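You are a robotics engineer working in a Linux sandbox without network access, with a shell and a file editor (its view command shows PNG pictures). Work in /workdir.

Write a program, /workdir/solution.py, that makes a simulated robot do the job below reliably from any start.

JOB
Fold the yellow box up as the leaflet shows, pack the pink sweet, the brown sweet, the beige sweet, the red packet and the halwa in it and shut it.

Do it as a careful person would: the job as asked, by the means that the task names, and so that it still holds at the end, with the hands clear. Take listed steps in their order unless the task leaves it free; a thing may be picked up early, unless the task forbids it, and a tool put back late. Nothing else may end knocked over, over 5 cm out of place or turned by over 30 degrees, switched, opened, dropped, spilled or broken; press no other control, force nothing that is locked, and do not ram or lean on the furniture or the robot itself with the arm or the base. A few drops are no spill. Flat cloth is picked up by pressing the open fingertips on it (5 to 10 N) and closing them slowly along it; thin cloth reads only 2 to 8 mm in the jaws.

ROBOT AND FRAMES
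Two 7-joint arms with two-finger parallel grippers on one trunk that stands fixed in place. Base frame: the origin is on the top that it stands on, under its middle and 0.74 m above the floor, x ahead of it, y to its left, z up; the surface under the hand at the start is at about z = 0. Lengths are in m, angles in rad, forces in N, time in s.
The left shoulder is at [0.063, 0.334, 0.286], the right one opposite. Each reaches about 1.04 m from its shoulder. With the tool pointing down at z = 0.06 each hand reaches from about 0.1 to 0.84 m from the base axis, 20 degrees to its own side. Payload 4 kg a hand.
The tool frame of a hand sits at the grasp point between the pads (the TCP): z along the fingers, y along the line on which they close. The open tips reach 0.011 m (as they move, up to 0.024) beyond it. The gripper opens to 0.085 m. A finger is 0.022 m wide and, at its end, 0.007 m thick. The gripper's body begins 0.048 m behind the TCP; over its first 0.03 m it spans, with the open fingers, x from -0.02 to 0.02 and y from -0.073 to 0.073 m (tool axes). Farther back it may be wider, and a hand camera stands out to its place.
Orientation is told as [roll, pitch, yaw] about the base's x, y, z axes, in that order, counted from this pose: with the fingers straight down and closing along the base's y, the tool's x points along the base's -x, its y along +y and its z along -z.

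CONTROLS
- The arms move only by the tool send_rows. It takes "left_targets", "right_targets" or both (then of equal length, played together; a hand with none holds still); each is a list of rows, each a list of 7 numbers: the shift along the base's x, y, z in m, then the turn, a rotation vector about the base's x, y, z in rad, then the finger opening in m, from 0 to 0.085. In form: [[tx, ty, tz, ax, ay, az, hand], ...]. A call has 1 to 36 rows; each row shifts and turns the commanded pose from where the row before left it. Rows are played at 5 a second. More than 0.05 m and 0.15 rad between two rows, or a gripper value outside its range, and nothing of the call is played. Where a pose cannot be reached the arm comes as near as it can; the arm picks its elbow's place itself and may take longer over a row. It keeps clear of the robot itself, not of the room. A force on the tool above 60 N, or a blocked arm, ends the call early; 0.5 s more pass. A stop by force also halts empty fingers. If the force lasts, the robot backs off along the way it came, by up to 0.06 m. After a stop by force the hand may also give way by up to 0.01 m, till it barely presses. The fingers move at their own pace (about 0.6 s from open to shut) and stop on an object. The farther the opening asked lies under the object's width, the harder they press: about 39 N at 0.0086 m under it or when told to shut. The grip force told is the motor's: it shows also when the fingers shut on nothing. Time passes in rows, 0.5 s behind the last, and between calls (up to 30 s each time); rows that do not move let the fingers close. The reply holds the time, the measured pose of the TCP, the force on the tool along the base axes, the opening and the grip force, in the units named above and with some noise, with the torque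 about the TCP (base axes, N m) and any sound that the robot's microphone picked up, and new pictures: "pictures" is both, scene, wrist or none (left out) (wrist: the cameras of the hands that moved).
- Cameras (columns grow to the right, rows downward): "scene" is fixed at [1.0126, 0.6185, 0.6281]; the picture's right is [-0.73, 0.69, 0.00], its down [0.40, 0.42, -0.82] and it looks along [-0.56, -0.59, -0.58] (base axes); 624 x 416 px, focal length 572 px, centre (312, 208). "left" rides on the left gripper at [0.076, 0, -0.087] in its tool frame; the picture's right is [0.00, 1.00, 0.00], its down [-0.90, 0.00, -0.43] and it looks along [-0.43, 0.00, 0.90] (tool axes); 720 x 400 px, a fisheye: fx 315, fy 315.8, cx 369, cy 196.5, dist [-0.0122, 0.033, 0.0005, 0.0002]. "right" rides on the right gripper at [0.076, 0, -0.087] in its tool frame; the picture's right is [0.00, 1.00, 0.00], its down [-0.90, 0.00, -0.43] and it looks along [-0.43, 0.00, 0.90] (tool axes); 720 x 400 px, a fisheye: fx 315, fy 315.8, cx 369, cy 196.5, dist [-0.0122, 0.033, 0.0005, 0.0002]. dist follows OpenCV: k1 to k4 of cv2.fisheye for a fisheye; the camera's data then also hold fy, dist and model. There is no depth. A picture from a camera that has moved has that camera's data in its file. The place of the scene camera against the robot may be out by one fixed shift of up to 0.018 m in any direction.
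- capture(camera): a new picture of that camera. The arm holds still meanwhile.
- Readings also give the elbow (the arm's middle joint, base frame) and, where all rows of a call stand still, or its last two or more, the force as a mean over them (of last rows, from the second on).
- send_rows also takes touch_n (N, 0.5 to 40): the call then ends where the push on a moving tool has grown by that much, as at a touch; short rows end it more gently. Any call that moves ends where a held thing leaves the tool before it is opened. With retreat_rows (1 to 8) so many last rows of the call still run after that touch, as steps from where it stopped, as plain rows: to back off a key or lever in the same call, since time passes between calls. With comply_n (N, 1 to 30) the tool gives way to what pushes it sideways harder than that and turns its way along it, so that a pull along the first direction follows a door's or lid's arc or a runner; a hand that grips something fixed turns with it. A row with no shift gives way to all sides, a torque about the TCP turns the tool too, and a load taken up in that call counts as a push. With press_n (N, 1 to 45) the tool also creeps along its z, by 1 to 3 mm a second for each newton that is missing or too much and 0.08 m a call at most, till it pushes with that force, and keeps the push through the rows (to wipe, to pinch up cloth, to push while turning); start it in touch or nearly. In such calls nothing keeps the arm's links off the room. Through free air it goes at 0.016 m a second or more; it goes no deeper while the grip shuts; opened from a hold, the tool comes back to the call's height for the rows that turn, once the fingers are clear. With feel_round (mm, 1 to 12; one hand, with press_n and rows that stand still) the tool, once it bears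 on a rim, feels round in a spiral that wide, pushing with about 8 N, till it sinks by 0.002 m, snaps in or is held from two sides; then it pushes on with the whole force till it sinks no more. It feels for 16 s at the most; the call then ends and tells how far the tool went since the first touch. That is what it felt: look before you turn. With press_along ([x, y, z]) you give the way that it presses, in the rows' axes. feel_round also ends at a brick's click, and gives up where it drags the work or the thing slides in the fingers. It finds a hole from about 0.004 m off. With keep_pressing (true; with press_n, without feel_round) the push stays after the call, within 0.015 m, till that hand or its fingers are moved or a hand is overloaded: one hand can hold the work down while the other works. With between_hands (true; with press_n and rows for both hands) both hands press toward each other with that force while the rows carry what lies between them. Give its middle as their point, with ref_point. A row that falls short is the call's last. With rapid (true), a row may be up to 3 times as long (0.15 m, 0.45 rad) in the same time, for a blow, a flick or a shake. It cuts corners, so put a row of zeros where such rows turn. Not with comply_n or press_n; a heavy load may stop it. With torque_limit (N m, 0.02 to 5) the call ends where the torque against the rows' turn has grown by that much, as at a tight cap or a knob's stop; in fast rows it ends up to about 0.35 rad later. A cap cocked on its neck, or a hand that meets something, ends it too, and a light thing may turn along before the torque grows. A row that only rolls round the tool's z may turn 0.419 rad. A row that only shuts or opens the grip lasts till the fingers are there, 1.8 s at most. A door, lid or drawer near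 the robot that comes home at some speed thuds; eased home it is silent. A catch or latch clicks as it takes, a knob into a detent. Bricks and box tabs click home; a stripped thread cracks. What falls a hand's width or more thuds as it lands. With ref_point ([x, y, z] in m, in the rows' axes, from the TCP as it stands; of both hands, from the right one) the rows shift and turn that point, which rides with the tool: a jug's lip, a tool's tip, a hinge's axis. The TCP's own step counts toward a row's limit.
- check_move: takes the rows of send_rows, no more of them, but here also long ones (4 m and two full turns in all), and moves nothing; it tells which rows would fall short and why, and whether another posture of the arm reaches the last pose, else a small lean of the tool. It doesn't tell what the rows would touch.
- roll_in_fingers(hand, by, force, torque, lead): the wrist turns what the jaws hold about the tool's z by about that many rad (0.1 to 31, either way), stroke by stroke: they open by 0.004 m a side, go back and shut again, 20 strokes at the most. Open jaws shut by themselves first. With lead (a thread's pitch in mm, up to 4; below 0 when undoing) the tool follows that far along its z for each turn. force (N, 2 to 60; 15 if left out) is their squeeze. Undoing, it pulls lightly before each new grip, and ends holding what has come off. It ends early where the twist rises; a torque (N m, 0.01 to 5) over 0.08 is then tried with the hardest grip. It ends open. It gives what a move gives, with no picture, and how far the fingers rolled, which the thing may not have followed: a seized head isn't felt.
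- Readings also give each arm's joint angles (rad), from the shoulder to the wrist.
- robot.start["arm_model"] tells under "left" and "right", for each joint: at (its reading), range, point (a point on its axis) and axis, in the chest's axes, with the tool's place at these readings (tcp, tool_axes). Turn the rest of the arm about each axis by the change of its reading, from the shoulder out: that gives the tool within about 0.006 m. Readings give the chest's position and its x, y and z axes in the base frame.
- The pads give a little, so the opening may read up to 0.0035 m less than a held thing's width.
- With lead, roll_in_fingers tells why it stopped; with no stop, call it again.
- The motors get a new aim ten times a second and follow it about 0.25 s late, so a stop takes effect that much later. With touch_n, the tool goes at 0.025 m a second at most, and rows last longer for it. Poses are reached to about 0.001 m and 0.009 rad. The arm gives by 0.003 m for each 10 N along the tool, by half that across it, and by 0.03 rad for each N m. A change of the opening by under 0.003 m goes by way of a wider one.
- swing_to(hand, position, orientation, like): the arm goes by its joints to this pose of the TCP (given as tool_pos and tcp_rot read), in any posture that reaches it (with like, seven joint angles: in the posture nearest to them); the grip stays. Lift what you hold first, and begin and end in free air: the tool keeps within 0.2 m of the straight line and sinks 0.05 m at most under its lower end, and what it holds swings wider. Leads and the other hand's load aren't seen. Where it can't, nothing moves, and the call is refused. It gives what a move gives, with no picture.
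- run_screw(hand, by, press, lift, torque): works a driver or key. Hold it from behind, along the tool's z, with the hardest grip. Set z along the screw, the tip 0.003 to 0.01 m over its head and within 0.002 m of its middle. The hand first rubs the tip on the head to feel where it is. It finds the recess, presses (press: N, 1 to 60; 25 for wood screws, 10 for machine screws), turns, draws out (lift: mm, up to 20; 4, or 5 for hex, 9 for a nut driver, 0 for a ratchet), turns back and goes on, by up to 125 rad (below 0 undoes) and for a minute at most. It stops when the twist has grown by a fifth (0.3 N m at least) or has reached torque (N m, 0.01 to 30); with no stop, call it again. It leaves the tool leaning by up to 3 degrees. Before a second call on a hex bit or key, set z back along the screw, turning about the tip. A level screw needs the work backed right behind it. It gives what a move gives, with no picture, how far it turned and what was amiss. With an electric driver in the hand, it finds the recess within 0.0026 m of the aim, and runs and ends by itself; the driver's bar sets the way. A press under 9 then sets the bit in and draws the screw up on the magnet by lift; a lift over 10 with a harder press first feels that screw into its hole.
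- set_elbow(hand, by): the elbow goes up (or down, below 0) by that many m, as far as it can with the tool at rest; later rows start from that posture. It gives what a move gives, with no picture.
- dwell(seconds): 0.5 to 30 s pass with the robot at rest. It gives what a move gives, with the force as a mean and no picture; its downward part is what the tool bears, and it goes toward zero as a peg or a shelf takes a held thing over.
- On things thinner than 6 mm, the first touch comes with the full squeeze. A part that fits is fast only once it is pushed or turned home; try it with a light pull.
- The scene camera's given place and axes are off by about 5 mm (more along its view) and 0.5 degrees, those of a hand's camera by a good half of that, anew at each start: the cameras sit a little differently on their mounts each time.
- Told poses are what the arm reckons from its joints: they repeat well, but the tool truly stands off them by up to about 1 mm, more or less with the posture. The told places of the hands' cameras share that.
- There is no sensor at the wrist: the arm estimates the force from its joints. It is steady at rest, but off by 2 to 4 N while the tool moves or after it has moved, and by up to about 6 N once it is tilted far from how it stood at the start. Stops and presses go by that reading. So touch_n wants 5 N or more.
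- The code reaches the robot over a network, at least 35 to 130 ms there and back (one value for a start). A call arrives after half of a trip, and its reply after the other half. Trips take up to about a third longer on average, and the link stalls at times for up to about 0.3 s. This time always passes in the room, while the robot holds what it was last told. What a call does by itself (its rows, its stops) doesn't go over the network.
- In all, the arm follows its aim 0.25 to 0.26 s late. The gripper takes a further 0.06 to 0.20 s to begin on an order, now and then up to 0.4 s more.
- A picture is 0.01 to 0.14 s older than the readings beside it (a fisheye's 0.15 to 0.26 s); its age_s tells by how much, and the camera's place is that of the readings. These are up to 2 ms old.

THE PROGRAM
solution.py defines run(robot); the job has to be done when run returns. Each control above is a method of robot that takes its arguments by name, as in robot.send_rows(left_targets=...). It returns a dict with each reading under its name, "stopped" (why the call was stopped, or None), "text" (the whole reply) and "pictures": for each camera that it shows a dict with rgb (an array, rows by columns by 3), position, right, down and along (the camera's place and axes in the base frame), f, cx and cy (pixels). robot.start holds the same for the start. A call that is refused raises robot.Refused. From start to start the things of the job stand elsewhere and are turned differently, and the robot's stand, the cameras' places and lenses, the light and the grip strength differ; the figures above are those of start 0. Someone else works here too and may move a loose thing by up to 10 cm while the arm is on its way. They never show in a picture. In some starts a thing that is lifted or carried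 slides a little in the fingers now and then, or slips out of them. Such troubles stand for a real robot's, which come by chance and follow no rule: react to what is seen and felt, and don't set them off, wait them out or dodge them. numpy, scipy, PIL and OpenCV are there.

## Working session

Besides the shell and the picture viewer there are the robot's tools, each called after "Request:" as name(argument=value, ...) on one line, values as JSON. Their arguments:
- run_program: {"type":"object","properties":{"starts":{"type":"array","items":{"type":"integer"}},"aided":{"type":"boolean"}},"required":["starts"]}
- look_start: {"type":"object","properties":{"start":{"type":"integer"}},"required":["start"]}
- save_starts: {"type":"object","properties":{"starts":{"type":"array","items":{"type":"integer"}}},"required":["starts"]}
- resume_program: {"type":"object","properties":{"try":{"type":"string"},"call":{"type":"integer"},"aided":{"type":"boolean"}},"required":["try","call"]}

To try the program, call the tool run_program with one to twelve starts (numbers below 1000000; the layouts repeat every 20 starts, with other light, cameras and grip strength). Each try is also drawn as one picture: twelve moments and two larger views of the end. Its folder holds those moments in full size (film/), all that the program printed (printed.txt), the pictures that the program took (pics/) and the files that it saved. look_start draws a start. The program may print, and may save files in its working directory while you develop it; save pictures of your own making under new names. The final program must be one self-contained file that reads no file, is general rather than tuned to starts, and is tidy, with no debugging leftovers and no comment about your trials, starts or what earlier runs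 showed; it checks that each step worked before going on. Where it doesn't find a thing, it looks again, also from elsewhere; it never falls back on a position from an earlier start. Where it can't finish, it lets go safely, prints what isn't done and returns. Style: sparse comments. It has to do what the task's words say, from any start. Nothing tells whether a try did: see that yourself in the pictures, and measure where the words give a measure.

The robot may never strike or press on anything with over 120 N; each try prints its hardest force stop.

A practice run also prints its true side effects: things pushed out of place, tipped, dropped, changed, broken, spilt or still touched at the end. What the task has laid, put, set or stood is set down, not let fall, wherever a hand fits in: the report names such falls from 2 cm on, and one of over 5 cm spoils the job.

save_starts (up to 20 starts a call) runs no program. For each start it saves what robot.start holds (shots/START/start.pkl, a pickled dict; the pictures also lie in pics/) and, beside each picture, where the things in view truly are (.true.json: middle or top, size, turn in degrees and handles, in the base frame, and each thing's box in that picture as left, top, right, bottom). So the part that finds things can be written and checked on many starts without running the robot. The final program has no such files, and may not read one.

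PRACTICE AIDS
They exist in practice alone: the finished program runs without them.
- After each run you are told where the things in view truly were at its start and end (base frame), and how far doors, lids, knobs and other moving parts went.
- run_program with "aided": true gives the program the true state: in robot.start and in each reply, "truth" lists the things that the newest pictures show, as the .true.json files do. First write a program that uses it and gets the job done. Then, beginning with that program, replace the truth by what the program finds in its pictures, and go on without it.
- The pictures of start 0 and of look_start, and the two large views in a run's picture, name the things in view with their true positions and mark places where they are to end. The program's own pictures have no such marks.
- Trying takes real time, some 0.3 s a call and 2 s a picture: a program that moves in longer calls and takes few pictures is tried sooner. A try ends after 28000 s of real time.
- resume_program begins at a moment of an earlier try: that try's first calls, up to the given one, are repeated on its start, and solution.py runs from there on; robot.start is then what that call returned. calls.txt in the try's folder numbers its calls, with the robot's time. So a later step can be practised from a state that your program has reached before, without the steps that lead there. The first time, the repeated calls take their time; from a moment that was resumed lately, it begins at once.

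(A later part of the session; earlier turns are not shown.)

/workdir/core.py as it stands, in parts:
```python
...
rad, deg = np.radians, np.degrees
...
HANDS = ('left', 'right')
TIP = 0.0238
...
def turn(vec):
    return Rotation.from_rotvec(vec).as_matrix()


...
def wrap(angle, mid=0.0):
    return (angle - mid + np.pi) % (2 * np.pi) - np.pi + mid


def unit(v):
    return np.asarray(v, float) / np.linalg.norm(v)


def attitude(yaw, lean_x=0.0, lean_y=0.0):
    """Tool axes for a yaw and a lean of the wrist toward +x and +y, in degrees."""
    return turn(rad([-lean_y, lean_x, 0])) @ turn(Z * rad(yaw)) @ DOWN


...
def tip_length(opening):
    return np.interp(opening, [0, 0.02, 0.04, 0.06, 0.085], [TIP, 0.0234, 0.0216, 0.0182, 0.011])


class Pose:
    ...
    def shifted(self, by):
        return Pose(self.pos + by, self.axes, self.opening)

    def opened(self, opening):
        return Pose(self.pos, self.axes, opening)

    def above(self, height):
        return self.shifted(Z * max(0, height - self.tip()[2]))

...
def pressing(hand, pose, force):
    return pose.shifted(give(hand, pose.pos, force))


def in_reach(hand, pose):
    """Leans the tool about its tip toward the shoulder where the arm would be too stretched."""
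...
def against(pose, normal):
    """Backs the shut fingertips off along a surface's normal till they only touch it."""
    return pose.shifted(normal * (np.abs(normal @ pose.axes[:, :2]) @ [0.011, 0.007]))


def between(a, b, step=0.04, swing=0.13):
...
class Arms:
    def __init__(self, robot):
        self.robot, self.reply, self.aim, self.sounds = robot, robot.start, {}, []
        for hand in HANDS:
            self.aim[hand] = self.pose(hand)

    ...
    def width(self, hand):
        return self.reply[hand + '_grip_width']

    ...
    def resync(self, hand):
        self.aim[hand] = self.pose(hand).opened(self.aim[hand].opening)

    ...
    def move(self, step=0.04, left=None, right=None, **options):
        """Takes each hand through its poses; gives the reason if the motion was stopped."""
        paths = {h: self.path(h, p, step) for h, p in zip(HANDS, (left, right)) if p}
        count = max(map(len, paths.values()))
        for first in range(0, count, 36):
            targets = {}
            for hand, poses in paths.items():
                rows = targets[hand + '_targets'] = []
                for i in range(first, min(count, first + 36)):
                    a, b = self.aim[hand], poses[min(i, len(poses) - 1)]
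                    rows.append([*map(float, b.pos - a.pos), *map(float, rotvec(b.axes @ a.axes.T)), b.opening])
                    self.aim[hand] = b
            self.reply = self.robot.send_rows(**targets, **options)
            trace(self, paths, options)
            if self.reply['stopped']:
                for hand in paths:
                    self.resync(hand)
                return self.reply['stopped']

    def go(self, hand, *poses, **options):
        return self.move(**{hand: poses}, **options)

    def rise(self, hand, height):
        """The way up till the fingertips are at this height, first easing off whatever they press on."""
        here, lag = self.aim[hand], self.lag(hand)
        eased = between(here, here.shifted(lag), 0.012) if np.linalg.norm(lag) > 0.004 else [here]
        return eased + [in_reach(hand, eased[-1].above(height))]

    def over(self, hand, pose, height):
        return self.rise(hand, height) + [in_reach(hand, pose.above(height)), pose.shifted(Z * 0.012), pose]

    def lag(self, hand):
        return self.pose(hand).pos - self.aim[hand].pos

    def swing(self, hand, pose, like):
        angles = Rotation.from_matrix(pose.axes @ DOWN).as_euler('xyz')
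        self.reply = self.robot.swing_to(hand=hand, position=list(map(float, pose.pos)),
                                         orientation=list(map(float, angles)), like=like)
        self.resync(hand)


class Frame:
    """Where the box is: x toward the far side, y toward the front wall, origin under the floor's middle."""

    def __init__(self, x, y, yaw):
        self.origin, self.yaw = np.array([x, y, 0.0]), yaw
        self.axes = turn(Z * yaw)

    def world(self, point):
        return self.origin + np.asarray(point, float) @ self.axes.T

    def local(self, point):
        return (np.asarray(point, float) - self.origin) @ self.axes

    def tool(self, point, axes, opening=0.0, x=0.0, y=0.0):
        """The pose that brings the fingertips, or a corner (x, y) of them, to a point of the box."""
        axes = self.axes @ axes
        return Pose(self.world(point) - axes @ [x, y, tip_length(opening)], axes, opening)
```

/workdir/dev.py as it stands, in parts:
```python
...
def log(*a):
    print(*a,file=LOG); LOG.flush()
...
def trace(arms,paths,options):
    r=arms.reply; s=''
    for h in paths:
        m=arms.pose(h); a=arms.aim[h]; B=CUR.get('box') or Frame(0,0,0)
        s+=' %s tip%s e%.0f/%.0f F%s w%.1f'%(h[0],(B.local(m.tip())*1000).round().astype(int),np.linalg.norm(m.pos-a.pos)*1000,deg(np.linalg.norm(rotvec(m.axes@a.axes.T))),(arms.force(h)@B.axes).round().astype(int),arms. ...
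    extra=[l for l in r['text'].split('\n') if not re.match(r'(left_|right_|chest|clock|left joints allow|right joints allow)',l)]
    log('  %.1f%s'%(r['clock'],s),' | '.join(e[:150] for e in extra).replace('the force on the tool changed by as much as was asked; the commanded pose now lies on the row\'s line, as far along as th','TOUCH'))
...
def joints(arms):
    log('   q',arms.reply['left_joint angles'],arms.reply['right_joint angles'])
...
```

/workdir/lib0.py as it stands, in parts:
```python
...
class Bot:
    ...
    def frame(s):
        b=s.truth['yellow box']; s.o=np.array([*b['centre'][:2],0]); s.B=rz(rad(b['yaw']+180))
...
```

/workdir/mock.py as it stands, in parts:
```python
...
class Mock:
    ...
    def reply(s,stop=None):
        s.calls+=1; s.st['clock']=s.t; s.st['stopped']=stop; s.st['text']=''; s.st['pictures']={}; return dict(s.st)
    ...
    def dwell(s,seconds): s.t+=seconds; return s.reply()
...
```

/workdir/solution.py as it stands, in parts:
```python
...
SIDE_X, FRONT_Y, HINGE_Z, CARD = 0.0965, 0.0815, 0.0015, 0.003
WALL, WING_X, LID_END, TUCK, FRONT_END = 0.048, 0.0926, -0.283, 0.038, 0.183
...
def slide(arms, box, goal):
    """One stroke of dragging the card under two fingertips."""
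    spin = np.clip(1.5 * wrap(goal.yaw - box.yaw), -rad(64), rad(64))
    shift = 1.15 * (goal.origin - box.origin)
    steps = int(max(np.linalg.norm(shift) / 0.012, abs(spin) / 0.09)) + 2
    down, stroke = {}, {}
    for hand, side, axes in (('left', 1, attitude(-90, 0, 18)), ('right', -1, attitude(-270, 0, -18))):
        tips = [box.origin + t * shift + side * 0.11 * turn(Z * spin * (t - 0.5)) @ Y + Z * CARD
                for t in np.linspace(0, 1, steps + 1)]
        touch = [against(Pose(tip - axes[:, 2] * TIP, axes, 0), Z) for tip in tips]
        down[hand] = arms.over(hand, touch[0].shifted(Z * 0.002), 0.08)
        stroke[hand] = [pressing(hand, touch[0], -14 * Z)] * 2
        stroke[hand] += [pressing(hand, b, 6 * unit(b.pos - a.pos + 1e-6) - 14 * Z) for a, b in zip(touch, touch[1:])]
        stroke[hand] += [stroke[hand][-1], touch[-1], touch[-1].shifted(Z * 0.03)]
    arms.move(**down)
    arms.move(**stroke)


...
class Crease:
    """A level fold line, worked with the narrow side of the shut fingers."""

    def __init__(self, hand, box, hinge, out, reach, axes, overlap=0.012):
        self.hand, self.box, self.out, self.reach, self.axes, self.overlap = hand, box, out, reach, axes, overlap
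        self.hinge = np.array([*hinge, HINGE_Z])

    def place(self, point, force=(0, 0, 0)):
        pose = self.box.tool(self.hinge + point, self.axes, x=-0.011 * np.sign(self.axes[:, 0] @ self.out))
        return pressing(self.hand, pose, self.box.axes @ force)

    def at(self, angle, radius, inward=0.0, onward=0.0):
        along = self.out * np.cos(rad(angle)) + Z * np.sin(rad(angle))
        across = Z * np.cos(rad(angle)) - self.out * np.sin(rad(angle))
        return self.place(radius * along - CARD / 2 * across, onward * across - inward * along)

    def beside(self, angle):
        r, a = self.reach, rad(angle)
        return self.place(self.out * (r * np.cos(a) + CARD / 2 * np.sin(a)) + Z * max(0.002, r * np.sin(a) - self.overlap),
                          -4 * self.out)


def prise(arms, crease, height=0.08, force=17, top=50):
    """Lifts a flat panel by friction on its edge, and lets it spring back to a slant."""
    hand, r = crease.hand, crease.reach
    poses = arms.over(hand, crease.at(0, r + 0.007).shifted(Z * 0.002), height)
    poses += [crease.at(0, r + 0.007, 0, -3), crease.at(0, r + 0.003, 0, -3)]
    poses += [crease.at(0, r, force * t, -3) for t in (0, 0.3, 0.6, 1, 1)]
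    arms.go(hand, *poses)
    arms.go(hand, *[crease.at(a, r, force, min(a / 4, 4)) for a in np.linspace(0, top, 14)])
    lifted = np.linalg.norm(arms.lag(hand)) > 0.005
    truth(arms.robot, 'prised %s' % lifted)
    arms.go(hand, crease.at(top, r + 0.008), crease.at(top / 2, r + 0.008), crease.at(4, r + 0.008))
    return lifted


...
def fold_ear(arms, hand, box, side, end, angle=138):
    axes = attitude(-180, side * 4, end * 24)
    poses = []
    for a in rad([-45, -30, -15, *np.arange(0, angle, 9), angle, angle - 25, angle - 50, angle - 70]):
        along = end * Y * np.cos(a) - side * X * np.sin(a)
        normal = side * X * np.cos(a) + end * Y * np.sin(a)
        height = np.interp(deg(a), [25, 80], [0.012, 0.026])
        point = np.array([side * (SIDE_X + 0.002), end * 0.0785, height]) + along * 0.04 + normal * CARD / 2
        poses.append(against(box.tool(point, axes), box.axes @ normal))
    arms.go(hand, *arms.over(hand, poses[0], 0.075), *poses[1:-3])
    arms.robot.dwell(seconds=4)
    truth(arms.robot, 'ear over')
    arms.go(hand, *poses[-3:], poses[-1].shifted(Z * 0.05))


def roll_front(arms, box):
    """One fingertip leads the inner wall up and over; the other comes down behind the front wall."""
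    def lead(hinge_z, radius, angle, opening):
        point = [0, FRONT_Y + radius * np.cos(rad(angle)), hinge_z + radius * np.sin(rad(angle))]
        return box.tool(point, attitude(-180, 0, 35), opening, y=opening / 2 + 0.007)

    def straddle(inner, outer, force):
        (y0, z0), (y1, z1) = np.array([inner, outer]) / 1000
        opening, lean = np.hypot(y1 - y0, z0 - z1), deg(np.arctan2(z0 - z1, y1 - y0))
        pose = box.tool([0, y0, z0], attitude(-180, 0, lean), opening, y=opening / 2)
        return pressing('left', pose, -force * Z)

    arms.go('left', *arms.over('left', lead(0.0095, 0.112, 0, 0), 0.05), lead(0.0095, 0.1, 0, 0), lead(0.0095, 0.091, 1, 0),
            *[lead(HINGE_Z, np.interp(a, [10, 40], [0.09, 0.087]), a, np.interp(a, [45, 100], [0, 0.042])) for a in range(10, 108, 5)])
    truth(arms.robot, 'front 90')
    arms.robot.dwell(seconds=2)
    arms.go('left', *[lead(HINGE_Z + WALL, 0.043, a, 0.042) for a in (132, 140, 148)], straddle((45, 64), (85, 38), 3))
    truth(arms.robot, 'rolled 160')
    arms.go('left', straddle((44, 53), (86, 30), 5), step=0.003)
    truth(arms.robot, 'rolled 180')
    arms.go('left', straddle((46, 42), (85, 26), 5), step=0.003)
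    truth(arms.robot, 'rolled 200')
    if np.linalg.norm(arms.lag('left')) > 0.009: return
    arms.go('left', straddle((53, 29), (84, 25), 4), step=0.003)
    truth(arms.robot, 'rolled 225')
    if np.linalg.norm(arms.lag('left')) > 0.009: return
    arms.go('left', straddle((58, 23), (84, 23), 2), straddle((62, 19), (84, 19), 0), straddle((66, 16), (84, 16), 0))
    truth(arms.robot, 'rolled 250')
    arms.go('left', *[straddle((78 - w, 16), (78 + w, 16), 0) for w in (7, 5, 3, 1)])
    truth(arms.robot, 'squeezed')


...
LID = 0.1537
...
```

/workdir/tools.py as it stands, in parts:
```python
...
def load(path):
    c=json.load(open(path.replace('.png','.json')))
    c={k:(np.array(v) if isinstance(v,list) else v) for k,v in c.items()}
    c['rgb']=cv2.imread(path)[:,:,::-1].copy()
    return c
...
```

View /workdir/v/all_scene.png

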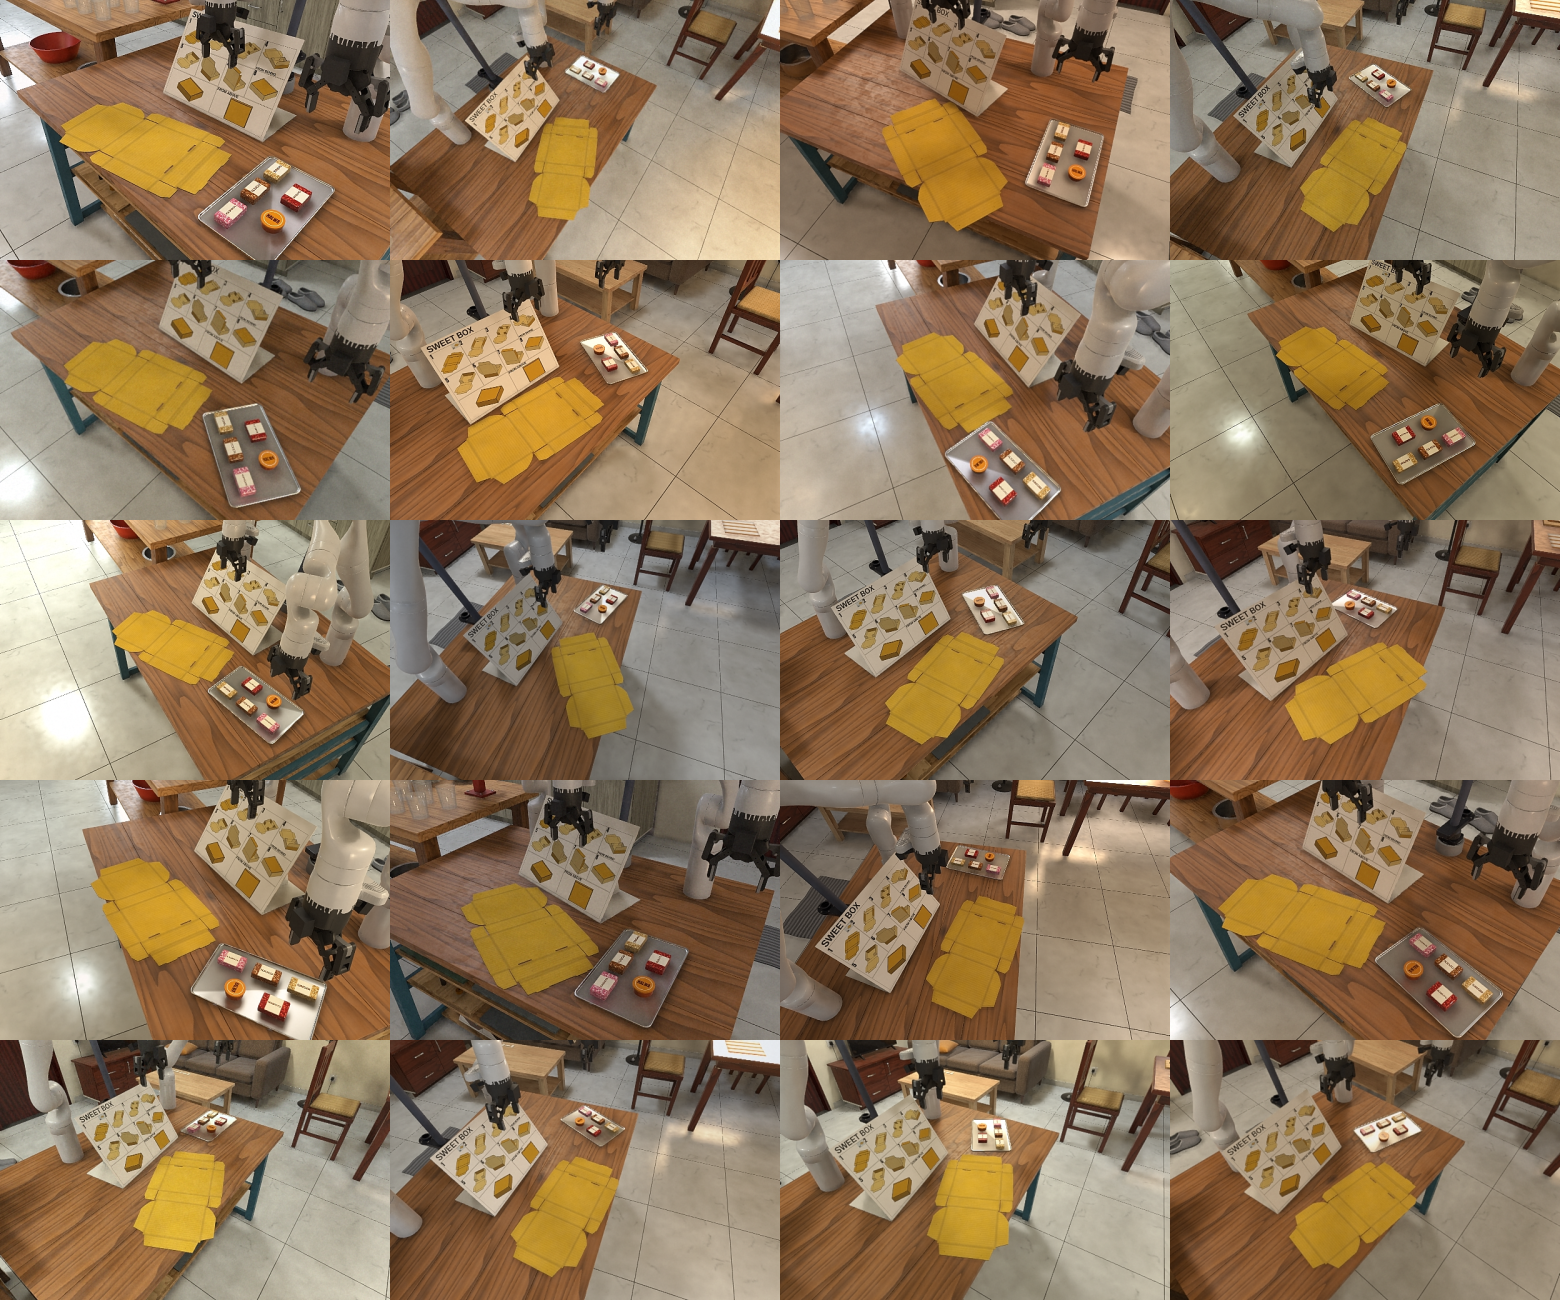

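```bash
cd /workdir && mkdir -p old && cp core.py fold.py lid.py exp.py dev.py old/ && python3 - <<'E'
s=open('core.py').read()
old=s[s.index("            if self.reply['stopped']:"):s.index("    def go(self")]
new='''            if self.reply['stopped']:
                for hand in HANDS:
                    if hand in paths or np.linalg.norm(self.force(hand)) < 700 * np.linalg.norm(self.lag(hand)):
                        self.resync(hand)
                return self.reply['stopped']

'''
s=s.replace(old,new)
s=s.replace("            trace(self, paths, options)\n","            self.clicks += self.reply['text'].count('click')\n            trace(self, paths, options)\n")
s=s.replace("self.robot, self.reply, self.aim, self.sounds = robot, robot.start, {}, []","self.robot, self.reply, self.aim, self.clicks = robot, robot.start, {}, 0")
s=s.replace('''    def rise(self, hand, height):''','''    def insist(self, hand, *poses, **options):
        """Goes on to the last pose after the false alarms that squeezed card sets off."""
        for _ in range(4):
            stop = self.go(hand, *poses, **options)
            if not stop or 'left the tool' not in stop:
                return stop
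            poses = poses[-1:]

    def rise(self, hand, height):''')
open('core.py','w').write(s)
E
cat > fold.py <<'E'


FOLDING_PLACE, PACKING_PLACE = Frame(0.58, -0.15, 0), Frame(0.575, -0.05, 0)
LEFT_HOLD, RIGHT_HOLD = attitude(-90, -8, 30), attitude(-270, 0, -30)
ALONG, SLANT = attitude(-180), attitude(-270, 0, -25)
SIDES = {1: 'far', -1: 'near'}
ROLL_X = 0.03


def attempts(count, failure):
    """Counts tries for a loop that leaves on success."""
    yield from range(count)
    raise Failed(failure)


def inspect(arms, eyes, box, hand, point, *panels, axes=ALONG):
    arms.go(hand, *arms.rise(hand, min(point[2], 0.1)), in_reach(hand, box.tool(point, axes)))
    eyes.follow(box, [eyes.picture(hand)], panels)


def slide(arms, box, goal):
    """One stroke of dragging the card under two fingertips."""
    spin = np.clip(1.5 * wrap(goal.yaw - box.yaw), -rad(64), rad(64))
    shift = 1.15 * (goal.origin - box.origin)
    steps = int(max(np.linalg.norm(shift) / 0.012, abs(spin) / 0.09)) + 2
    down, stroke = {}, {}
    for hand, side, axes in (('left', 1, attitude(-90, 0, 18)), ('right', -1, attitude(-270, 0, -18))):
        tips = [box.origin + t * shift + side * 0.11 * turn(Z * spin * (t - 0.5)) @ Y + Z * CARD
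                for t in np.linspace(0, 1, steps + 1)]
        touch = [against(Pose(tip - axes[:, 2] * TIP, axes, 0), Z) for tip in tips]
        down[hand] = arms.over(hand, touch[0].shifted(Z * 0.002), 0.08)
        stroke[hand] = [pressing(hand, touch[0], -14 * Z)] * 2
        stroke[hand] += [pressing(hand, b, 6 * unit(b.pos - a.pos + 1e-6) - 14 * Z) for a, b in zip(touch, touch[1:])]
        stroke[hand] += [stroke[hand][-1], touch[-1], touch[-1].shifted(Z * 0.03)]
    arms.move(**down)
    arms.move(**stroke)


def survey(arms, eyes, box, left_yaw, right_yaw):
    poses = {}
    for hand, y, yaw in (('left', 0.1, left_yaw), ('right', -0.16, right_yaw)):
        tip = box.origin * [0, 1, 0] + [0.55, y, 0.2]
        poses[hand] = arms.rise(hand, 0.08) + [in_reach(hand, Pose(tip + Z * TIP, attitude(yaw), 0))]
    arms.move(**poses)
    return [eyes.picture(hand) for hand in HANDS]


def place_blank(arms, eyes, box):
    for _ in attempts(12, 'the blank cannot be slid to a free place'):
        pictures = survey(arms, eyes, box, -90, -270)
        eyes.find_blank(box, pictures)
        if np.linalg.norm(box.origin - FOLDING_PLACE.origin) < 0.008 and abs(box.yaw) < rad(3):
            break
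        slide(arms, box, FOLDING_PLACE)
    eyes.calibrate(box, pictures + survey(arms, eyes, box, -180, -180))


def hold(arms, hand, box, point, axes, force, height=0.08, **other):
    touch = against(box.tool([*point, CARD], axes), Z)
    firm = pressing(hand, touch, box.axes @ force)
    arms.move(**{hand: arms.over(hand, touch.shifted(Z * 0.002), height) + between(touch, firm, 0.008)}, **other)


class Crease:
    """A level fold line, worked with the narrow side of the shut fingers."""

    def __init__(self, hand, box, hinge, out, reach, axes):
        self.hand, self.box, self.out, self.reach, self.axes = hand, box, out, reach, axes
        self.hinge = np.array([*hinge, HINGE_Z])

    def place(self, point, force=(0, 0, 0)):
        pose = self.box.tool(self.hinge + point, self.axes, x=-0.011 * np.sign(self.axes[:, 0] @ self.out))
        return pressing(self.hand, pose, self.box.axes @ force)

    def at(self, angle, radius, inward=0.0, onward=0.0):
        along = self.out * np.cos(rad(angle)) + Z * np.sin(rad(angle))
        across = Z * np.cos(rad(angle)) - self.out * np.sin(rad(angle))
        return self.place(radius * along - CARD / 2 * across, onward * across - inward * along)

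    def beside(self, angle):
        r, a = self.reach, rad(angle)
        return self.place(self.out * (r * np.cos(a) + CARD / 2 * np.sin(a)) + Z * max(0.002, r * np.sin(a) - 0.012),
                          -4 * self.out)


def prise(arms, crease, force, top=50):
    """Lifts a flat panel by friction on its edge, and lets it spring back to a slant."""
    hand, r = crease.hand, crease.reach
    poses = arms.over(hand, crease.at(0, r + 0.007).shifted(Z * 0.002), 0.08)
    poses += [crease.at(0, r + 0.007, 0, -3), crease.at(0, r + 0.003, 0, -3)]
    poses += [crease.at(0, r, force * t, -3) for t in (0, 0.3, 0.6, 1, 1)]
    arms.go(hand, *poses)
    arms.go(hand, *[crease.at(a, r, force, min(a / 4, 4)) for a in np.linspace(0, top, 14)])
    arms.go(hand, crease.at(top, r + 0.008), crease.at(top / 2, r + 0.008), crease.at(4, r + 0.008))


def fold_over(arms, crease, angle, force, seconds):
    """Bends a slanting panel far past its place and holds it there, since it springs back."""
    hand, radius = crease.hand, crease.reach - 0.012
    arc = np.linspace(90, angle, 8)
    arms.go(hand, *[crease.beside(a) for a in range(2, 90, 6)],
            *[crease.at(a, radius, 0, np.interp(a, [angle - 15, angle], [7, force])) for a in arc])
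    arms.robot.dwell(seconds=seconds)
    peek('over')
    back = [crease.at(a, radius) for a in np.linspace(angle - 15, 0.6 * angle - 20, 6)]
    arms.go(hand, *back, back[-1].shifted(Z * 0.04))


def raise_sides(arms, eyes, box):
    for side, name in SIDES.items():
        panel = name + ' side'
        crease = Crease('right', box, (side * SIDE_X, -0.005), side * X, WALL, attitude(-180, -5 if side > 0 else 0))
        hold(arms, 'left', box, (-side * 0.045, 0.025), LEFT_HOLD, [side * 8, 0, -35])
        for attempt in attempts(4, f'the {panel} does not stay up'):
            arms.go('right', box.tool([side * 0.15, -0.07, 0.11], crease.axes))
            if box.angle[panel] < 12:
                prise(arms, crease, 17 + attempt)
            elif box.angle[panel] > 60:
                arms.go('right', *arms.over('right', crease.at(20, WALL + 0.008), 0.08))
            fold_over(arms, crease, 150 + 2 * attempt, 17, 6)
            inspect(arms, eyes, box, 'right', (-0.01, -0.07, 0.15), panel, name + ' front ear', name + ' back ear')
            if box.angle[panel] > 84:
                break


def fold_ear(arms, hand, box, side, end, angle):
    axes = attitude(-180, side * 4, end * 24)
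    poses = []
    for a in rad([-50, -35, -20, *np.arange(0, angle - 3, 9), angle, angle - 25, angle - 50, angle - 75]):
        along = end * Y * np.cos(a) - side * X * np.sin(a)
        normal = side * X * np.cos(a) + end * Y * np.sin(a)
        height = np.interp(deg(a), [25, 80], [0.012, 0.026])
        point = np.array([side * (SIDE_X + 0.002), end * EAR_Y, height]) + along * 0.04 + normal * CARD / 2
        poses.append(against(box.tool(point, axes), box.axes @ normal))
    arms.go(hand, *arms.over(hand, poses[0], 0.075), *poses[1:-3])
    arms.robot.dwell(seconds=4)
    peek('ear over')
    arms.go(hand, *poses[-3:], poses[-1].shifted(Z * 0.05))


def fold_ears(arms, eyes, box, hand, end):
    ears = {side: f"{name} {'front' if end > 0 else 'back'} ear" for side, name in SIDES.items()}
    for attempt in attempts(3, 'the ears do not stay in'):
        for side in (-1, 1):
            if box.angle[ears[side]] < 74:
                fold_ear(arms, hand, box, side, end, 146 + 4 * attempt)
        inspect(arms, eyes, box, hand, (-0.03, end * 0.1, 0.14), *ears.values(), 'far side', 'near side')
        if min(box.angle[ear] for ear in ears.values()) >= 74:
            break


def nudge_side(arms, box, side, depth):
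    def at(x):
        return against(box.tool([side * x, 0.05, 0.03], attitude(-180, side * 4, 24)), box.axes @ (side * X))
    inner = at(SIDE_X - depth)
    arms.go('left', *arms.over('left', at(0.118), 0.075), *between(at(0.118), inner, 0.005), inner, inner,
            at(0.11), at(0.11).above(0.075))


def turn_ears_in(arms, eyes, box):
    fold_ears(arms, eyes, box, 'right', -1)
    arms.move(left=arms.rise('left', 0.085) + [box.tool([-0.11, 0.12, 0.085], attitude(-180, 0, 24))],
              right=[box.tool([0, -0.1, 0.11], RIGHT_HOLD)])
    hold(arms, 'right', box, (0, -0.03), RIGHT_HOLD, [0, 0, -25])
    fold_ears(arms, eyes, box, 'left', 1)
    for attempt in attempts(4, 'the sides lean outward'):
        leaning = [side for side, name in SIDES.items() if box.angle[name + ' side'] < (88 if attempt < 2 else 85)]
        if not leaning:
            break
        for side in leaning:
            nudge_side(arms, box, side, 0.003 + 0.004 * attempt)
        inspect(arms, eyes, box, 'left', (-0.03, 0.1, 0.14), 'far side', 'near side')


def fork(box, x, inner, outer, force=(0, 0, 0)):
    """The open left fingers with their tips at two points (y, z) of the box."""
    dy, dz = np.subtract(outer, inner)
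    opening = np.hypot(dy, dz)
    pose = box.tool([x, *inner], attitude(-180, 0, deg(np.arctan2(-dz, dy))), opening, y=opening / 2)
    return pressing('left', pose, box.axes @ force)


def lift_inner_wall(arms, eyes, box):
    axes = attitude(-90)
    arms.go('left', box.tool([0, 0.22, 0.11], axes))
    hold(arms, 'right', box, (0, 0.108), RIGHT_HOLD, [0, 8, -35])
    for attempt in attempts(4, 'the inner wall does not lift'):
        prise(arms, Crease('left', box, (0, INNER_Y), Y, INNER, axes), 17 + attempt, 52)
        inspect(arms, eyes, box, 'left', (0, 0.24, 0.1), 'inner wall', axes=axes)
        if box.angle['inner wall'] > 15:
            break


def roll_front(arms, box):
    """One fingertip leads the inner wall up and over; the other comes down behind the front wall."""
    def lead(hinge_z, radius, angle, opening):
        point = [ROLL_X, FRONT_Y + radius * np.cos(rad(angle)), hinge_z + radius * np.sin(rad(angle))]
        return box.tool(point, attitude(-180, 0, 35), opening, y=opening / 2 + 0.007)

    def straddle(inner, outer, force):
        return fork(box, ROLL_X, np.array(inner) / 1000, np.array(outer) / 1000, -force * Z)

    arms.go('left', *arms.over('left', lead(0.0095, 0.112, 0, 0), 0.05), lead(0.0095, 0.1, 0, 0), lead(0.0095, 0.091, 1, 0),
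            *[lead(HINGE_Z, np.interp(a, [10, 40], [0.09, 0.087]), a, np.interp(a, [45, 100], [0, 0.042]))
              for a in range(10, 108, 5)])
    peek('front 90')
    arms.robot.dwell(seconds=2)
    arms.insist('left', *[lead(HINGE_Z + WALL, 0.043, a, 0.042) for a in (132, 140, 148)], straddle((45, 64), (85, 38), 3))
    peek('rolled 160')
    for stage in (((44, 53), (86, 30), 5), ((46, 42), (85, 26), 5), ((53, 29), (84, 25), 4)):
        arms.insist('left', straddle(*stage), step=0.003)
        peek('rolled')
        if np.linalg.norm(arms.lag('left')) > 0.011:
            return False
    arms.insist('left', straddle((58, 23), (84, 23), 2), straddle((62, 19), (84, 19), 0), straddle((66, 16), (84, 16), 0))
    peek('rolled 250')
    return True


def latch_front(arms, box):
    """The left fingers squeeze the double wall while the right ones press its tabs into their slots."""
    def squeeze(opening):
        return box.tool([ROLL_X, 0.078, 0.016], ALONG, opening)
    top = against(box.tool([-0.075, 0.079, 0.052], attitude(-270, -15, -15)), Z)
    heard = arms.clicks
    arms.insist('left', squeeze(0.014), squeeze(0.009), squeeze(0.009))
    peek('squeezed')
    arms.go('right', *arms.rise('right', 0.075), box.tool([-0.075, -0.02, 0.08], box.axes.T @ top.axes),
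            top.shifted(Z * 0.02), top.shifted(Z * 0.004))
    for force in (20, 32, 42, 42, 42):
        arms.go('right', *[pressing('right', top, -force * Z)] * 3, step=0.004)
        peek('press %d' % force)
        if arms.clicks >= heard + 2:
            break
        arms.insist('left', squeeze(0.009 if force < 40 else 0.005))
    arms.go('right', top, top.shifted(Z * 0.02), top.shifted(box.axes @ [-0.02, -0.09, 0.04]), step=0.015)
    arms.insist('left', squeeze(0.07))
    arms.go('left', squeeze(0.07).above(0.08))
    return arms.clicks > heard


def fold_front(arms, eyes, box):
    lift_inner_wall(arms, eyes, box)
    hold(arms, 'right', box, (0, -0.02), RIGHT_HOLD, [0, 4, -30])
    if not roll_front(arms, box):
        raise Failed('the inner wall jams')
    latched = latch_front(arms, box)
    box.angle.update({'front wall': 90, 'wall top': 80, 'inner wall': 100, 'far front ear': 90, 'near front ear': 90})
    arms.go('right', box.tool([-0.1, -0.16, 0.1], ALONG))
    inspect(arms, eyes, box, 'left', (-0.02, 0.06, 0.15), 'front wall')
    if not latched:
        raise Failed('the tabs do not click home')


def carry(arms, eyes, box, goal):
    def grip(frame, opening):
        return frame.tool([ROLL_X, 0.078, 0.025], ALONG, opening)
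    for _ in attempts(3, 'the box cannot be slid to the tray'):
        arms.go('left', *arms.over('left', grip(box, 0.04), 0.07), grip(box, 0), grip(box, 0))
        arms.insist('left', grip(goal, 0), step=0.015)
        arms.insist('left', grip(goal, 0.04))
        box.put(*goal.origin[:2], goal.yaw)
        inspect(arms, eyes, box, 'left', (-0.02, 0.02, 0.15))
        if np.linalg.norm(box.origin - goal.origin) < 0.015:
            break
E
cat > lid.py <<'E'


def ray(angle):
    return Z * np.sin(rad(angle)) - Y * np.cos(rad(angle))


def lid_hinge(wall):
    return np.array([0, -FRONT_Y, HINGE_Z]) + WALL * ray(wall)


def corner(box, point, force=(0, 0, 0)):
    return pressing('right', box.tool(point, SLANT, x=-0.011), box.axes @ force)


def on_lid(box, wall, lid, radius, force=(0, 0, 0)):
    normal = -ray(wall + lid + 90)
    pose = against(box.tool(lid_hinge(wall) + radius * ray(wall + lid) + normal * CARD / 2, SLANT), box.axes @ normal)
    return pressing('right', pose, box.axes @ force)


def crease_lid(arms, eyes, box):
    """Creases the wings to stand by themselves, and the flap less, so that its spring will hold the lid."""
    lid_hold, view = attitude(-90, -8, 28), (-0.02, -0.29, 0.15)
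    for side, name in SIDES.items():
        panel, crease = name + ' wing', Crease('right', box, (side * WING_X, -0.222), side * X, TUCK, ALONG)
        hold(arms, 'left', box, (-side * 0.045, -0.185), lid_hold, [side * 11, 0, -45], right=[box.tool(view, ALONG)])
        eyes.follow(box, [eyes.picture('right')])
        for attempt in attempts(4, f'the {panel} does not stay up'):
            arms.go('right', box.tool([side * 0.15, -0.28, 0.09], ALONG))
            if box.angle[panel] < 12:
                prise(arms, crease, 15 + attempt)
            else:
                arms.go('right', *arms.over('right', crease.at(4, TUCK + 0.008), 0.08))
            fold_over(arms, crease, 175, 12, 6)
            inspect(arms, eyes, box, 'right', view, panel)
            if box.angle[panel] > 88:
                break
    crease = Crease('right', box, (0, LID_END), -Y, TUCK, attitude(-270))
    hold(arms, 'left', box, (0, -0.185), lid_hold, [0, -11, -45], right=[box.tool([0, -0.34, 0.1], crease.axes)])
    for attempt in attempts(4, 'the flap does not stay up'):
        if box.angle['flap'] < 12:
            prise(arms, crease, 16 + attempt)
        else:
            arms.go('right', *arms.over('right', crease.at(4, TUCK + 0.008), 0.08))
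        fold_over(arms, crease, 97 + 3 * attempt, 7, 4)
        inspect(arms, eyes, box, 'right', (-0.02, -0.31, 0.12), 'flap')
        if box.angle['flap'] > 45:
            break


def hold_front(arms, box, force):
    top = box.tool([0, 0.087, 0.0495], LEFT_HOLD)
    arms.go('left', *arms.over('left', top.shifted(Z * 0.004), 0.08), *between(top, pressing('left', top, box.axes @ force), 0.008))
    return top


def lift_lid(arms, box):
    """Takes the standing flap between the fingers and swings the lid up by it."""
    flap = box.angle['flap']

    def pinch(lid, opening, off=0.0):
        point = lid_hinge(0) + LID * ray(lid) + (0.035 + off) * ray(lid + flap)
        return Pose(box.world(point), box.axes @ attitude(-180, 0, lid + flap - 90), opening)
    arms.go('right', pinch(0, 0.03, 0.05), pinch(0, 0.03), pinch(0, 0.03), pinch(0, 0))
    peek('pinched')
    arms.go('right', *[pinch(a, 0) for a in range(4, 57, 4)])
    peek('lifted')
    arms.go('right', pinch(40, 0), pinch(28, 0), pinch(24, 0.04), pinch(24, 0.04), pinch(24, 0.04, 0.04))


def lever_back(arms, box):
    """Stands the lid up, then lifts the back wall by a push at the lid's root."""
    def at(wall, force):
        point = lid_hinge(wall) + [0, -0.0015, np.interp(wall, [30, 60], [0.009, 0.003])]
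        return corner(box, point, -force * ray(wall) + min(3, wall / 3) * ray(wall + 90))
    hinge = lid_hinge(0)
    arms.go('right', corner(box, [0, -0.33, 0.13]), corner(box, [0, -0.33, 0.015]),
            *[corner(box, hinge + 0.138 * ray(a)) for a in range(6, 91, 6)])
    arms.go('right', corner(box, hinge + [0, -0.002, 0.02]), at(0, 0), step=0.02)
    arms.go('right', at(0, 5), at(0, 10), at(0, 13), at(0, 13), *[at(b, np.interp(b, [25, 65], [13, 3])) for b in range(4, 69, 4)])
    peek('back 68')
    arms.go('right', on_lid(box, 75, 50, 0.011), on_lid(box, 85, 50, 0.01), step=0.005)
    arms.robot.dwell(seconds=4)
    peek('back up')
    arms.go('right', *[at(b, 0) for b in (70, 55, 40, 25)], corner(box, [0, -0.17, 0.03]))


def raise_back(arms, eyes, box):
    for _ in attempts(3, 'the back wall does not stay up'):
        hold_front(arms, box, [0, -7, -35])
        if box.angle['back wall'] + box.angle['lid'] < 10:
            lift_lid(arms, box)
        lever_back(arms, box)
        inspect(arms, eyes, box, 'left', (0, 0.14, 0.15), 'back wall', 'lid', axes=attitude(-90))
        if box.angle['back wall'] > 25:
            break


def shut(arms, eyes, box):
    """The right hand leans the back wall home; the left takes the lid's front edge in a fork and tucks the flap in."""
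    def on_top(wall, slope, clear=0.0):
        return (lid_hinge(wall) + (LID - 0.022) * ray(slope) - (CARD / 2 + clear) * ray(slope + 90))[1:]

    def tuck(wall, slope, flap, push=0.0, clear=0.0):
        outer = lid_hinge(wall) + LID * ray(slope) + 0.022 * ray(slope + flap) - (CARD / 2 + clear) * ray(slope + flap + 90)
        return fork(box, 0, on_top(wall, slope, clear), outer[1:], [0, -push, -push / 2])

    def lower(slope, lean, opening):
        return fork(box, 0, on_top(89, slope), on_top(89, slope) + opening * ray(180 + lean)[1:], -2 * Z)

    top = hold_front(arms, box, [0, -5, -25])
    arms.go('right', on_lid(box, 20, 30, 0.014), on_lid(box, 35, 35, 0.012))
    arms.go('right', on_lid(box, 50, 42, 0.012), on_lid(box, 70, 50, 0.011, 2 * ray(210)), on_lid(box, 90, 55, 0.008, 4 * ray(235)),
            step=0.005)
    arms.go('right', on_lid(box, 90, 65, 0.0, [0, 8, -18]), step=0.004)
    peek('firm')
    arms.go('left', top, top.shifted(box.axes @ [0, 0.01, 0.006]), top.shifted(box.axes @ [0, 0.05, 0.02]), step=0.012)
    inspect(arms, eyes, box, 'left', (0, 0.15, 0.14), 'back wall', 'lid', 'flap')
    wall, flap = box.angle['back wall'], box.angle['flap']
    slope = wall + box.angle['lid']
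    first = tuck(wall, slope, flap, clear=0.012)
    arms.go('left', first.shifted(box.axes @ [0, 0.06, 0.03]), first.shifted(box.axes @ [0, 0.005, 0.02]), first)
    arms.go('left', tuck(wall, slope, flap), tuck(86, 158, 85, 2), tuck(87, 160, 108, 4), step=0.004)
    peek('bent')
    arms.insist('left', tuck(87, 164, 108, 4), tuck(87, 168, 108, 4), step=0.004)
    peek('tucked')
    arms.insist('left', lower(169, 25, 0.034), lower(170, 5, 0.034), step=0.004)
    arms.insist('left', lower(174, 0, 0.034), step=0.004)
    arms.insist('left', lower(177, 0, 0.02), lower(180, 0, 0.001), step=0.004)
    arms.robot.dwell(seconds=2)
    peek('shut')
    arms.move(left=[lower(160, 0, 0.001), box.tool([0, 0.13, 0.13], ALONG)], right=arms.rise('right', 0.1) + [corner(box, [0, -0.16, 0.12])])
    arms.robot.dwell(seconds=5)
    inspect(arms, eyes, box, 'left', (0, 0.13, 0.13), 'back wall', 'lid')
E
cat > pack.py <<'E'


GRIP_LEAN = 8


def over_item(item, tip_z, opening, lean=GRIP_LEAN):
    axes = turn(Z * item.yaw) @ attitude(-90, 0, lean)
    return Pose([*item.origin[:2], tip_z] - axes[:, 2] * tip_length(opening), axes, opening)


def pack_item(arms, eyes, box, name):
    kind = ITEMS[name]
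    item = eyes.items[name]
    wide = min(0.085, kind.width + 0.022)
    arms.go('left', *arms.rise('left', 0.09), over_item(item, 0.1, wide))
    item = eyes.find_item(name, eyes.picture('left'))
    arms.go('left', over_item(item, 0.045, wide))
    item = eyes.find_item(name, eyes.picture('left'))
    arms.go('left', over_item(item, 0.03, wide), over_item(item, 0.009, wide), step=0.008)
    arms.go('left', *[over_item(item, 0.009, kind.width - SQUEEZE)] * 2)
    log('   grip', name, arms.width('left'), arms.reply['left_grasp_force'])
    place = Frame(*box.world([*kind.place, 0])[:2], box.yaw)
    tight = kind.width - SQUEEZE
    arms.go('left', over_item(item, 0.04, tight), over_item(item, 0.068, tight), over_item(place, 0.068, tight), step=0.03)
    eyes.find_item(name, eyes.picture('left'))
    arms.go('left', over_item(place, 0.0078, tight), step=0.01)
    arms.go('left', *[over_item(place, 0.0078, kind.width + 0.006)] * 2, over_item(place, 0.03, kind.width + 0.006), over_item(place, 0.1, kind.width + 0.006))
    eyes.find_item(name, eyes.picture('left'))


def pack(arms, eyes, box):
    for x, y in ((0.47, 0.22), (0.45, 0.36)):
        arms.go('left', Pose([x, y, 0.2], attitude(-90), 0.085))
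        eyes.find_item('halwa', eyes.picture('left'))
    for name in ITEMS:
        pack_item(arms, eyes, box, name)
    inspect(arms, eyes, box, 'left', (0, 0.08, 0.14), axes=attitude(-90))


def get_ready(arms):
    posture = [0.2, 0.5, 0, 1.5, 0, 1.2, -1.2]
    ready = Pose([0.5, 0.2, 0.27], attitude(-90), 0)
    arms.move(left=[arms.aim['left'].opened(0)], right=[Pose([0.52, -0.2, 0.26], attitude(-180), 0)])
    try:
        arms.swing('left', ready, posture)
    except arms.robot.Refused as e:
        log('REFUSED', e)
        arms.go('left', Pose([0.5, 0.3, 0.33], attitude(-45), 0))
        arms.swing('left', ready, posture)
    joints(arms)


def run(robot):
    arms, eyes, box = Arms(robot), Eyes(robot), Box()
    try:
        eyes.find_blank(box, [robot.start['pictures']['scene']])
        get_ready(arms)
        place_blank(arms, eyes, box)
        raise_sides(arms, eyes, box)
        turn_ears_in(arms, eyes, box)
        fold_front(arms, eyes, box)
        carry(arms, eyes, box, PACKING_PLACE)
        crease_lid(arms, eyes, box)
        raise_back(arms, eyes, box)
        pack(arms, eyes, box)
        shut(arms, eyes, box)
    except Failed as failure:
        log('FAILED', failure)
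        print('Not done:', failure)
    log('real', time.time() - T0)
E
python3 - <<'E'
import json
for n in (0,11):
    t=json.load(open(f'/workdir/shots/{n}/pics/000_scene.true.json'))['things']
    for x in t:
        if 'yellow' not in x['name'] or x['name'] in('yellow box lid flap','yellow box'): print(x)
E
```

```text
{'name': 'yellow box', 'centre': [0.544, -0.019, 0.002], 'size': [0.193, 0.163, 0.003], 'yaw': -167.0, 'tilt': 0, 'foot_top_z': [0.0, 0.003], 'box': [182, 198, 323, 289]}
{'name': 'sweet', 'centre': [0.582, 0.283, 0.014], 'size': [0.07, 0.04, 0.02], 'yaw': -177.0, 'tilt': 0, 'foot_top_z': [0.004, 0.024], 'box': [342, 317, 395, 367]}
{'name': 'sweet', 'centre': [0.487, 0.277, 0.014], 'size': [0.07, 0.04, 0.02], 'yaw': -177.0, 'tilt': 0, 'foot_top_z': [0.004, 0.024], 'box': [384, 284, 433, 328]}
{'name': 'sweet', 'centre': [0.392, 0.272, 0.013], 'size': [0.07, 0.04, 0.018], 'yaw': -177.0, 'tilt': 0, 'foot_top_z': [0.004, 0.022], 'box': [421, 256, 466, 295]}
{'name': 'red packet', 'centre': [0.436, 0.356, 0.014], 'size': [0.066, 0.046, 0.02], 'yaw': -177.0, 'tilt': 0, 'foot_top_z': [0.004, 0.024], 'box': [448, 293, 500, 340]}
{'name': 'halwa', 'centre': [0.535, 0.362, 0.015], 'size': [0.052, 0.052, 0.021], 'yaw': 93.0, 'tilt': 0, 'foot_top_z': [0.004, 0.025], 'box': [417, 335, 457, 374]}
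{'name': 'sweet box leaflet', 'centre': [0.224, -0.055, 0.133], 'size': [0.42, 0.193, 0.265], 'yaw': 93.0, 'tilt': 0, 'foot_top_z': [0.0, 0.265], 'box': [261, 14, 487, 228]}
{'name': 'sweet tray', 'centre': [0.488, 0.319, 0.005], 'size': [0.19, 0.3, 0.009], 'yaw': 93.0, 'tilt': 0, 'foot_top_z': [0.0, 0.009], 'box': [317, 250, 536, 416]}
{'name': 'yellow box', 'centre': [0.6, 0.009, 0.002], 'size': [0.193, 0.163, 0.003], 'yaw': 149.0, 'tilt': 0, 'foot_top_z': [0.0, 0.003], 'box': [277, 213, 381, 300]}
{'name': 'sweet', 'centre': [0.296, 0.451, 0.014], 'size': [0.07, 0.04, 0.02], 'yaw': -13.0, 'tilt': 0, 'foot_top_z': [0.004, 0.024], 'box': [282, 112, 306, 129]}
{'name': 'sweet', 'centre': [0.389, 0.429, 0.014], 'size': [0.07, 0.04, 0.02], 'yaw': -13.0, 'tilt': 0, 'foot_top_z': [0.004, 0.024], 'box': [305, 122, 330, 140]}
{'name': 'sweet', 'centre': [0.481, 0.408, 0.013], 'size': [0.07, 0.04, 0.018], 'yaw': -13.0, 'tilt': 0, 'foot_top_z': [0.004, 0.022], 'box': [330, 133, 356, 151]}
{'name': 'red packet', 'centre': [0.416, 0.339, 0.014], 'size': [0.066, 0.046, 0.02], 'yaw': -13.0, 'tilt': 0, 'foot_top_z': [0.004, 0.024], 'box': [301, 140, 327, 159]}
{'name': 'halwa', 'centre': [0.318, 0.361, 0.015], 'size': [0.052, 0.052, 0.021], 'yaw': -103.0, 'tilt': 0, 'foot_top_z': [0.004, 0.025], 'box': [279, 130, 296, 145]}
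{'name': 'sweet box leaflet', 'centre': [0.263, -0.007, 0.133], 'size': [0.42, 0.193, 0.265], 'yaw': 78.0, 'tilt': 0, 'foot_top_z': [0.0, 0.265], 'box': [70, 83, 285, 290]}
{'name': 'sweet tray', 'centre': [0.376, 0.389, 0.005], 'size': [0.19, 0.3, 0.009], 'yaw': -103.0, 'tilt': 0, 'foot_top_z': [0.0, 0.009], 'box': [258, 110, 364, 174]}
```

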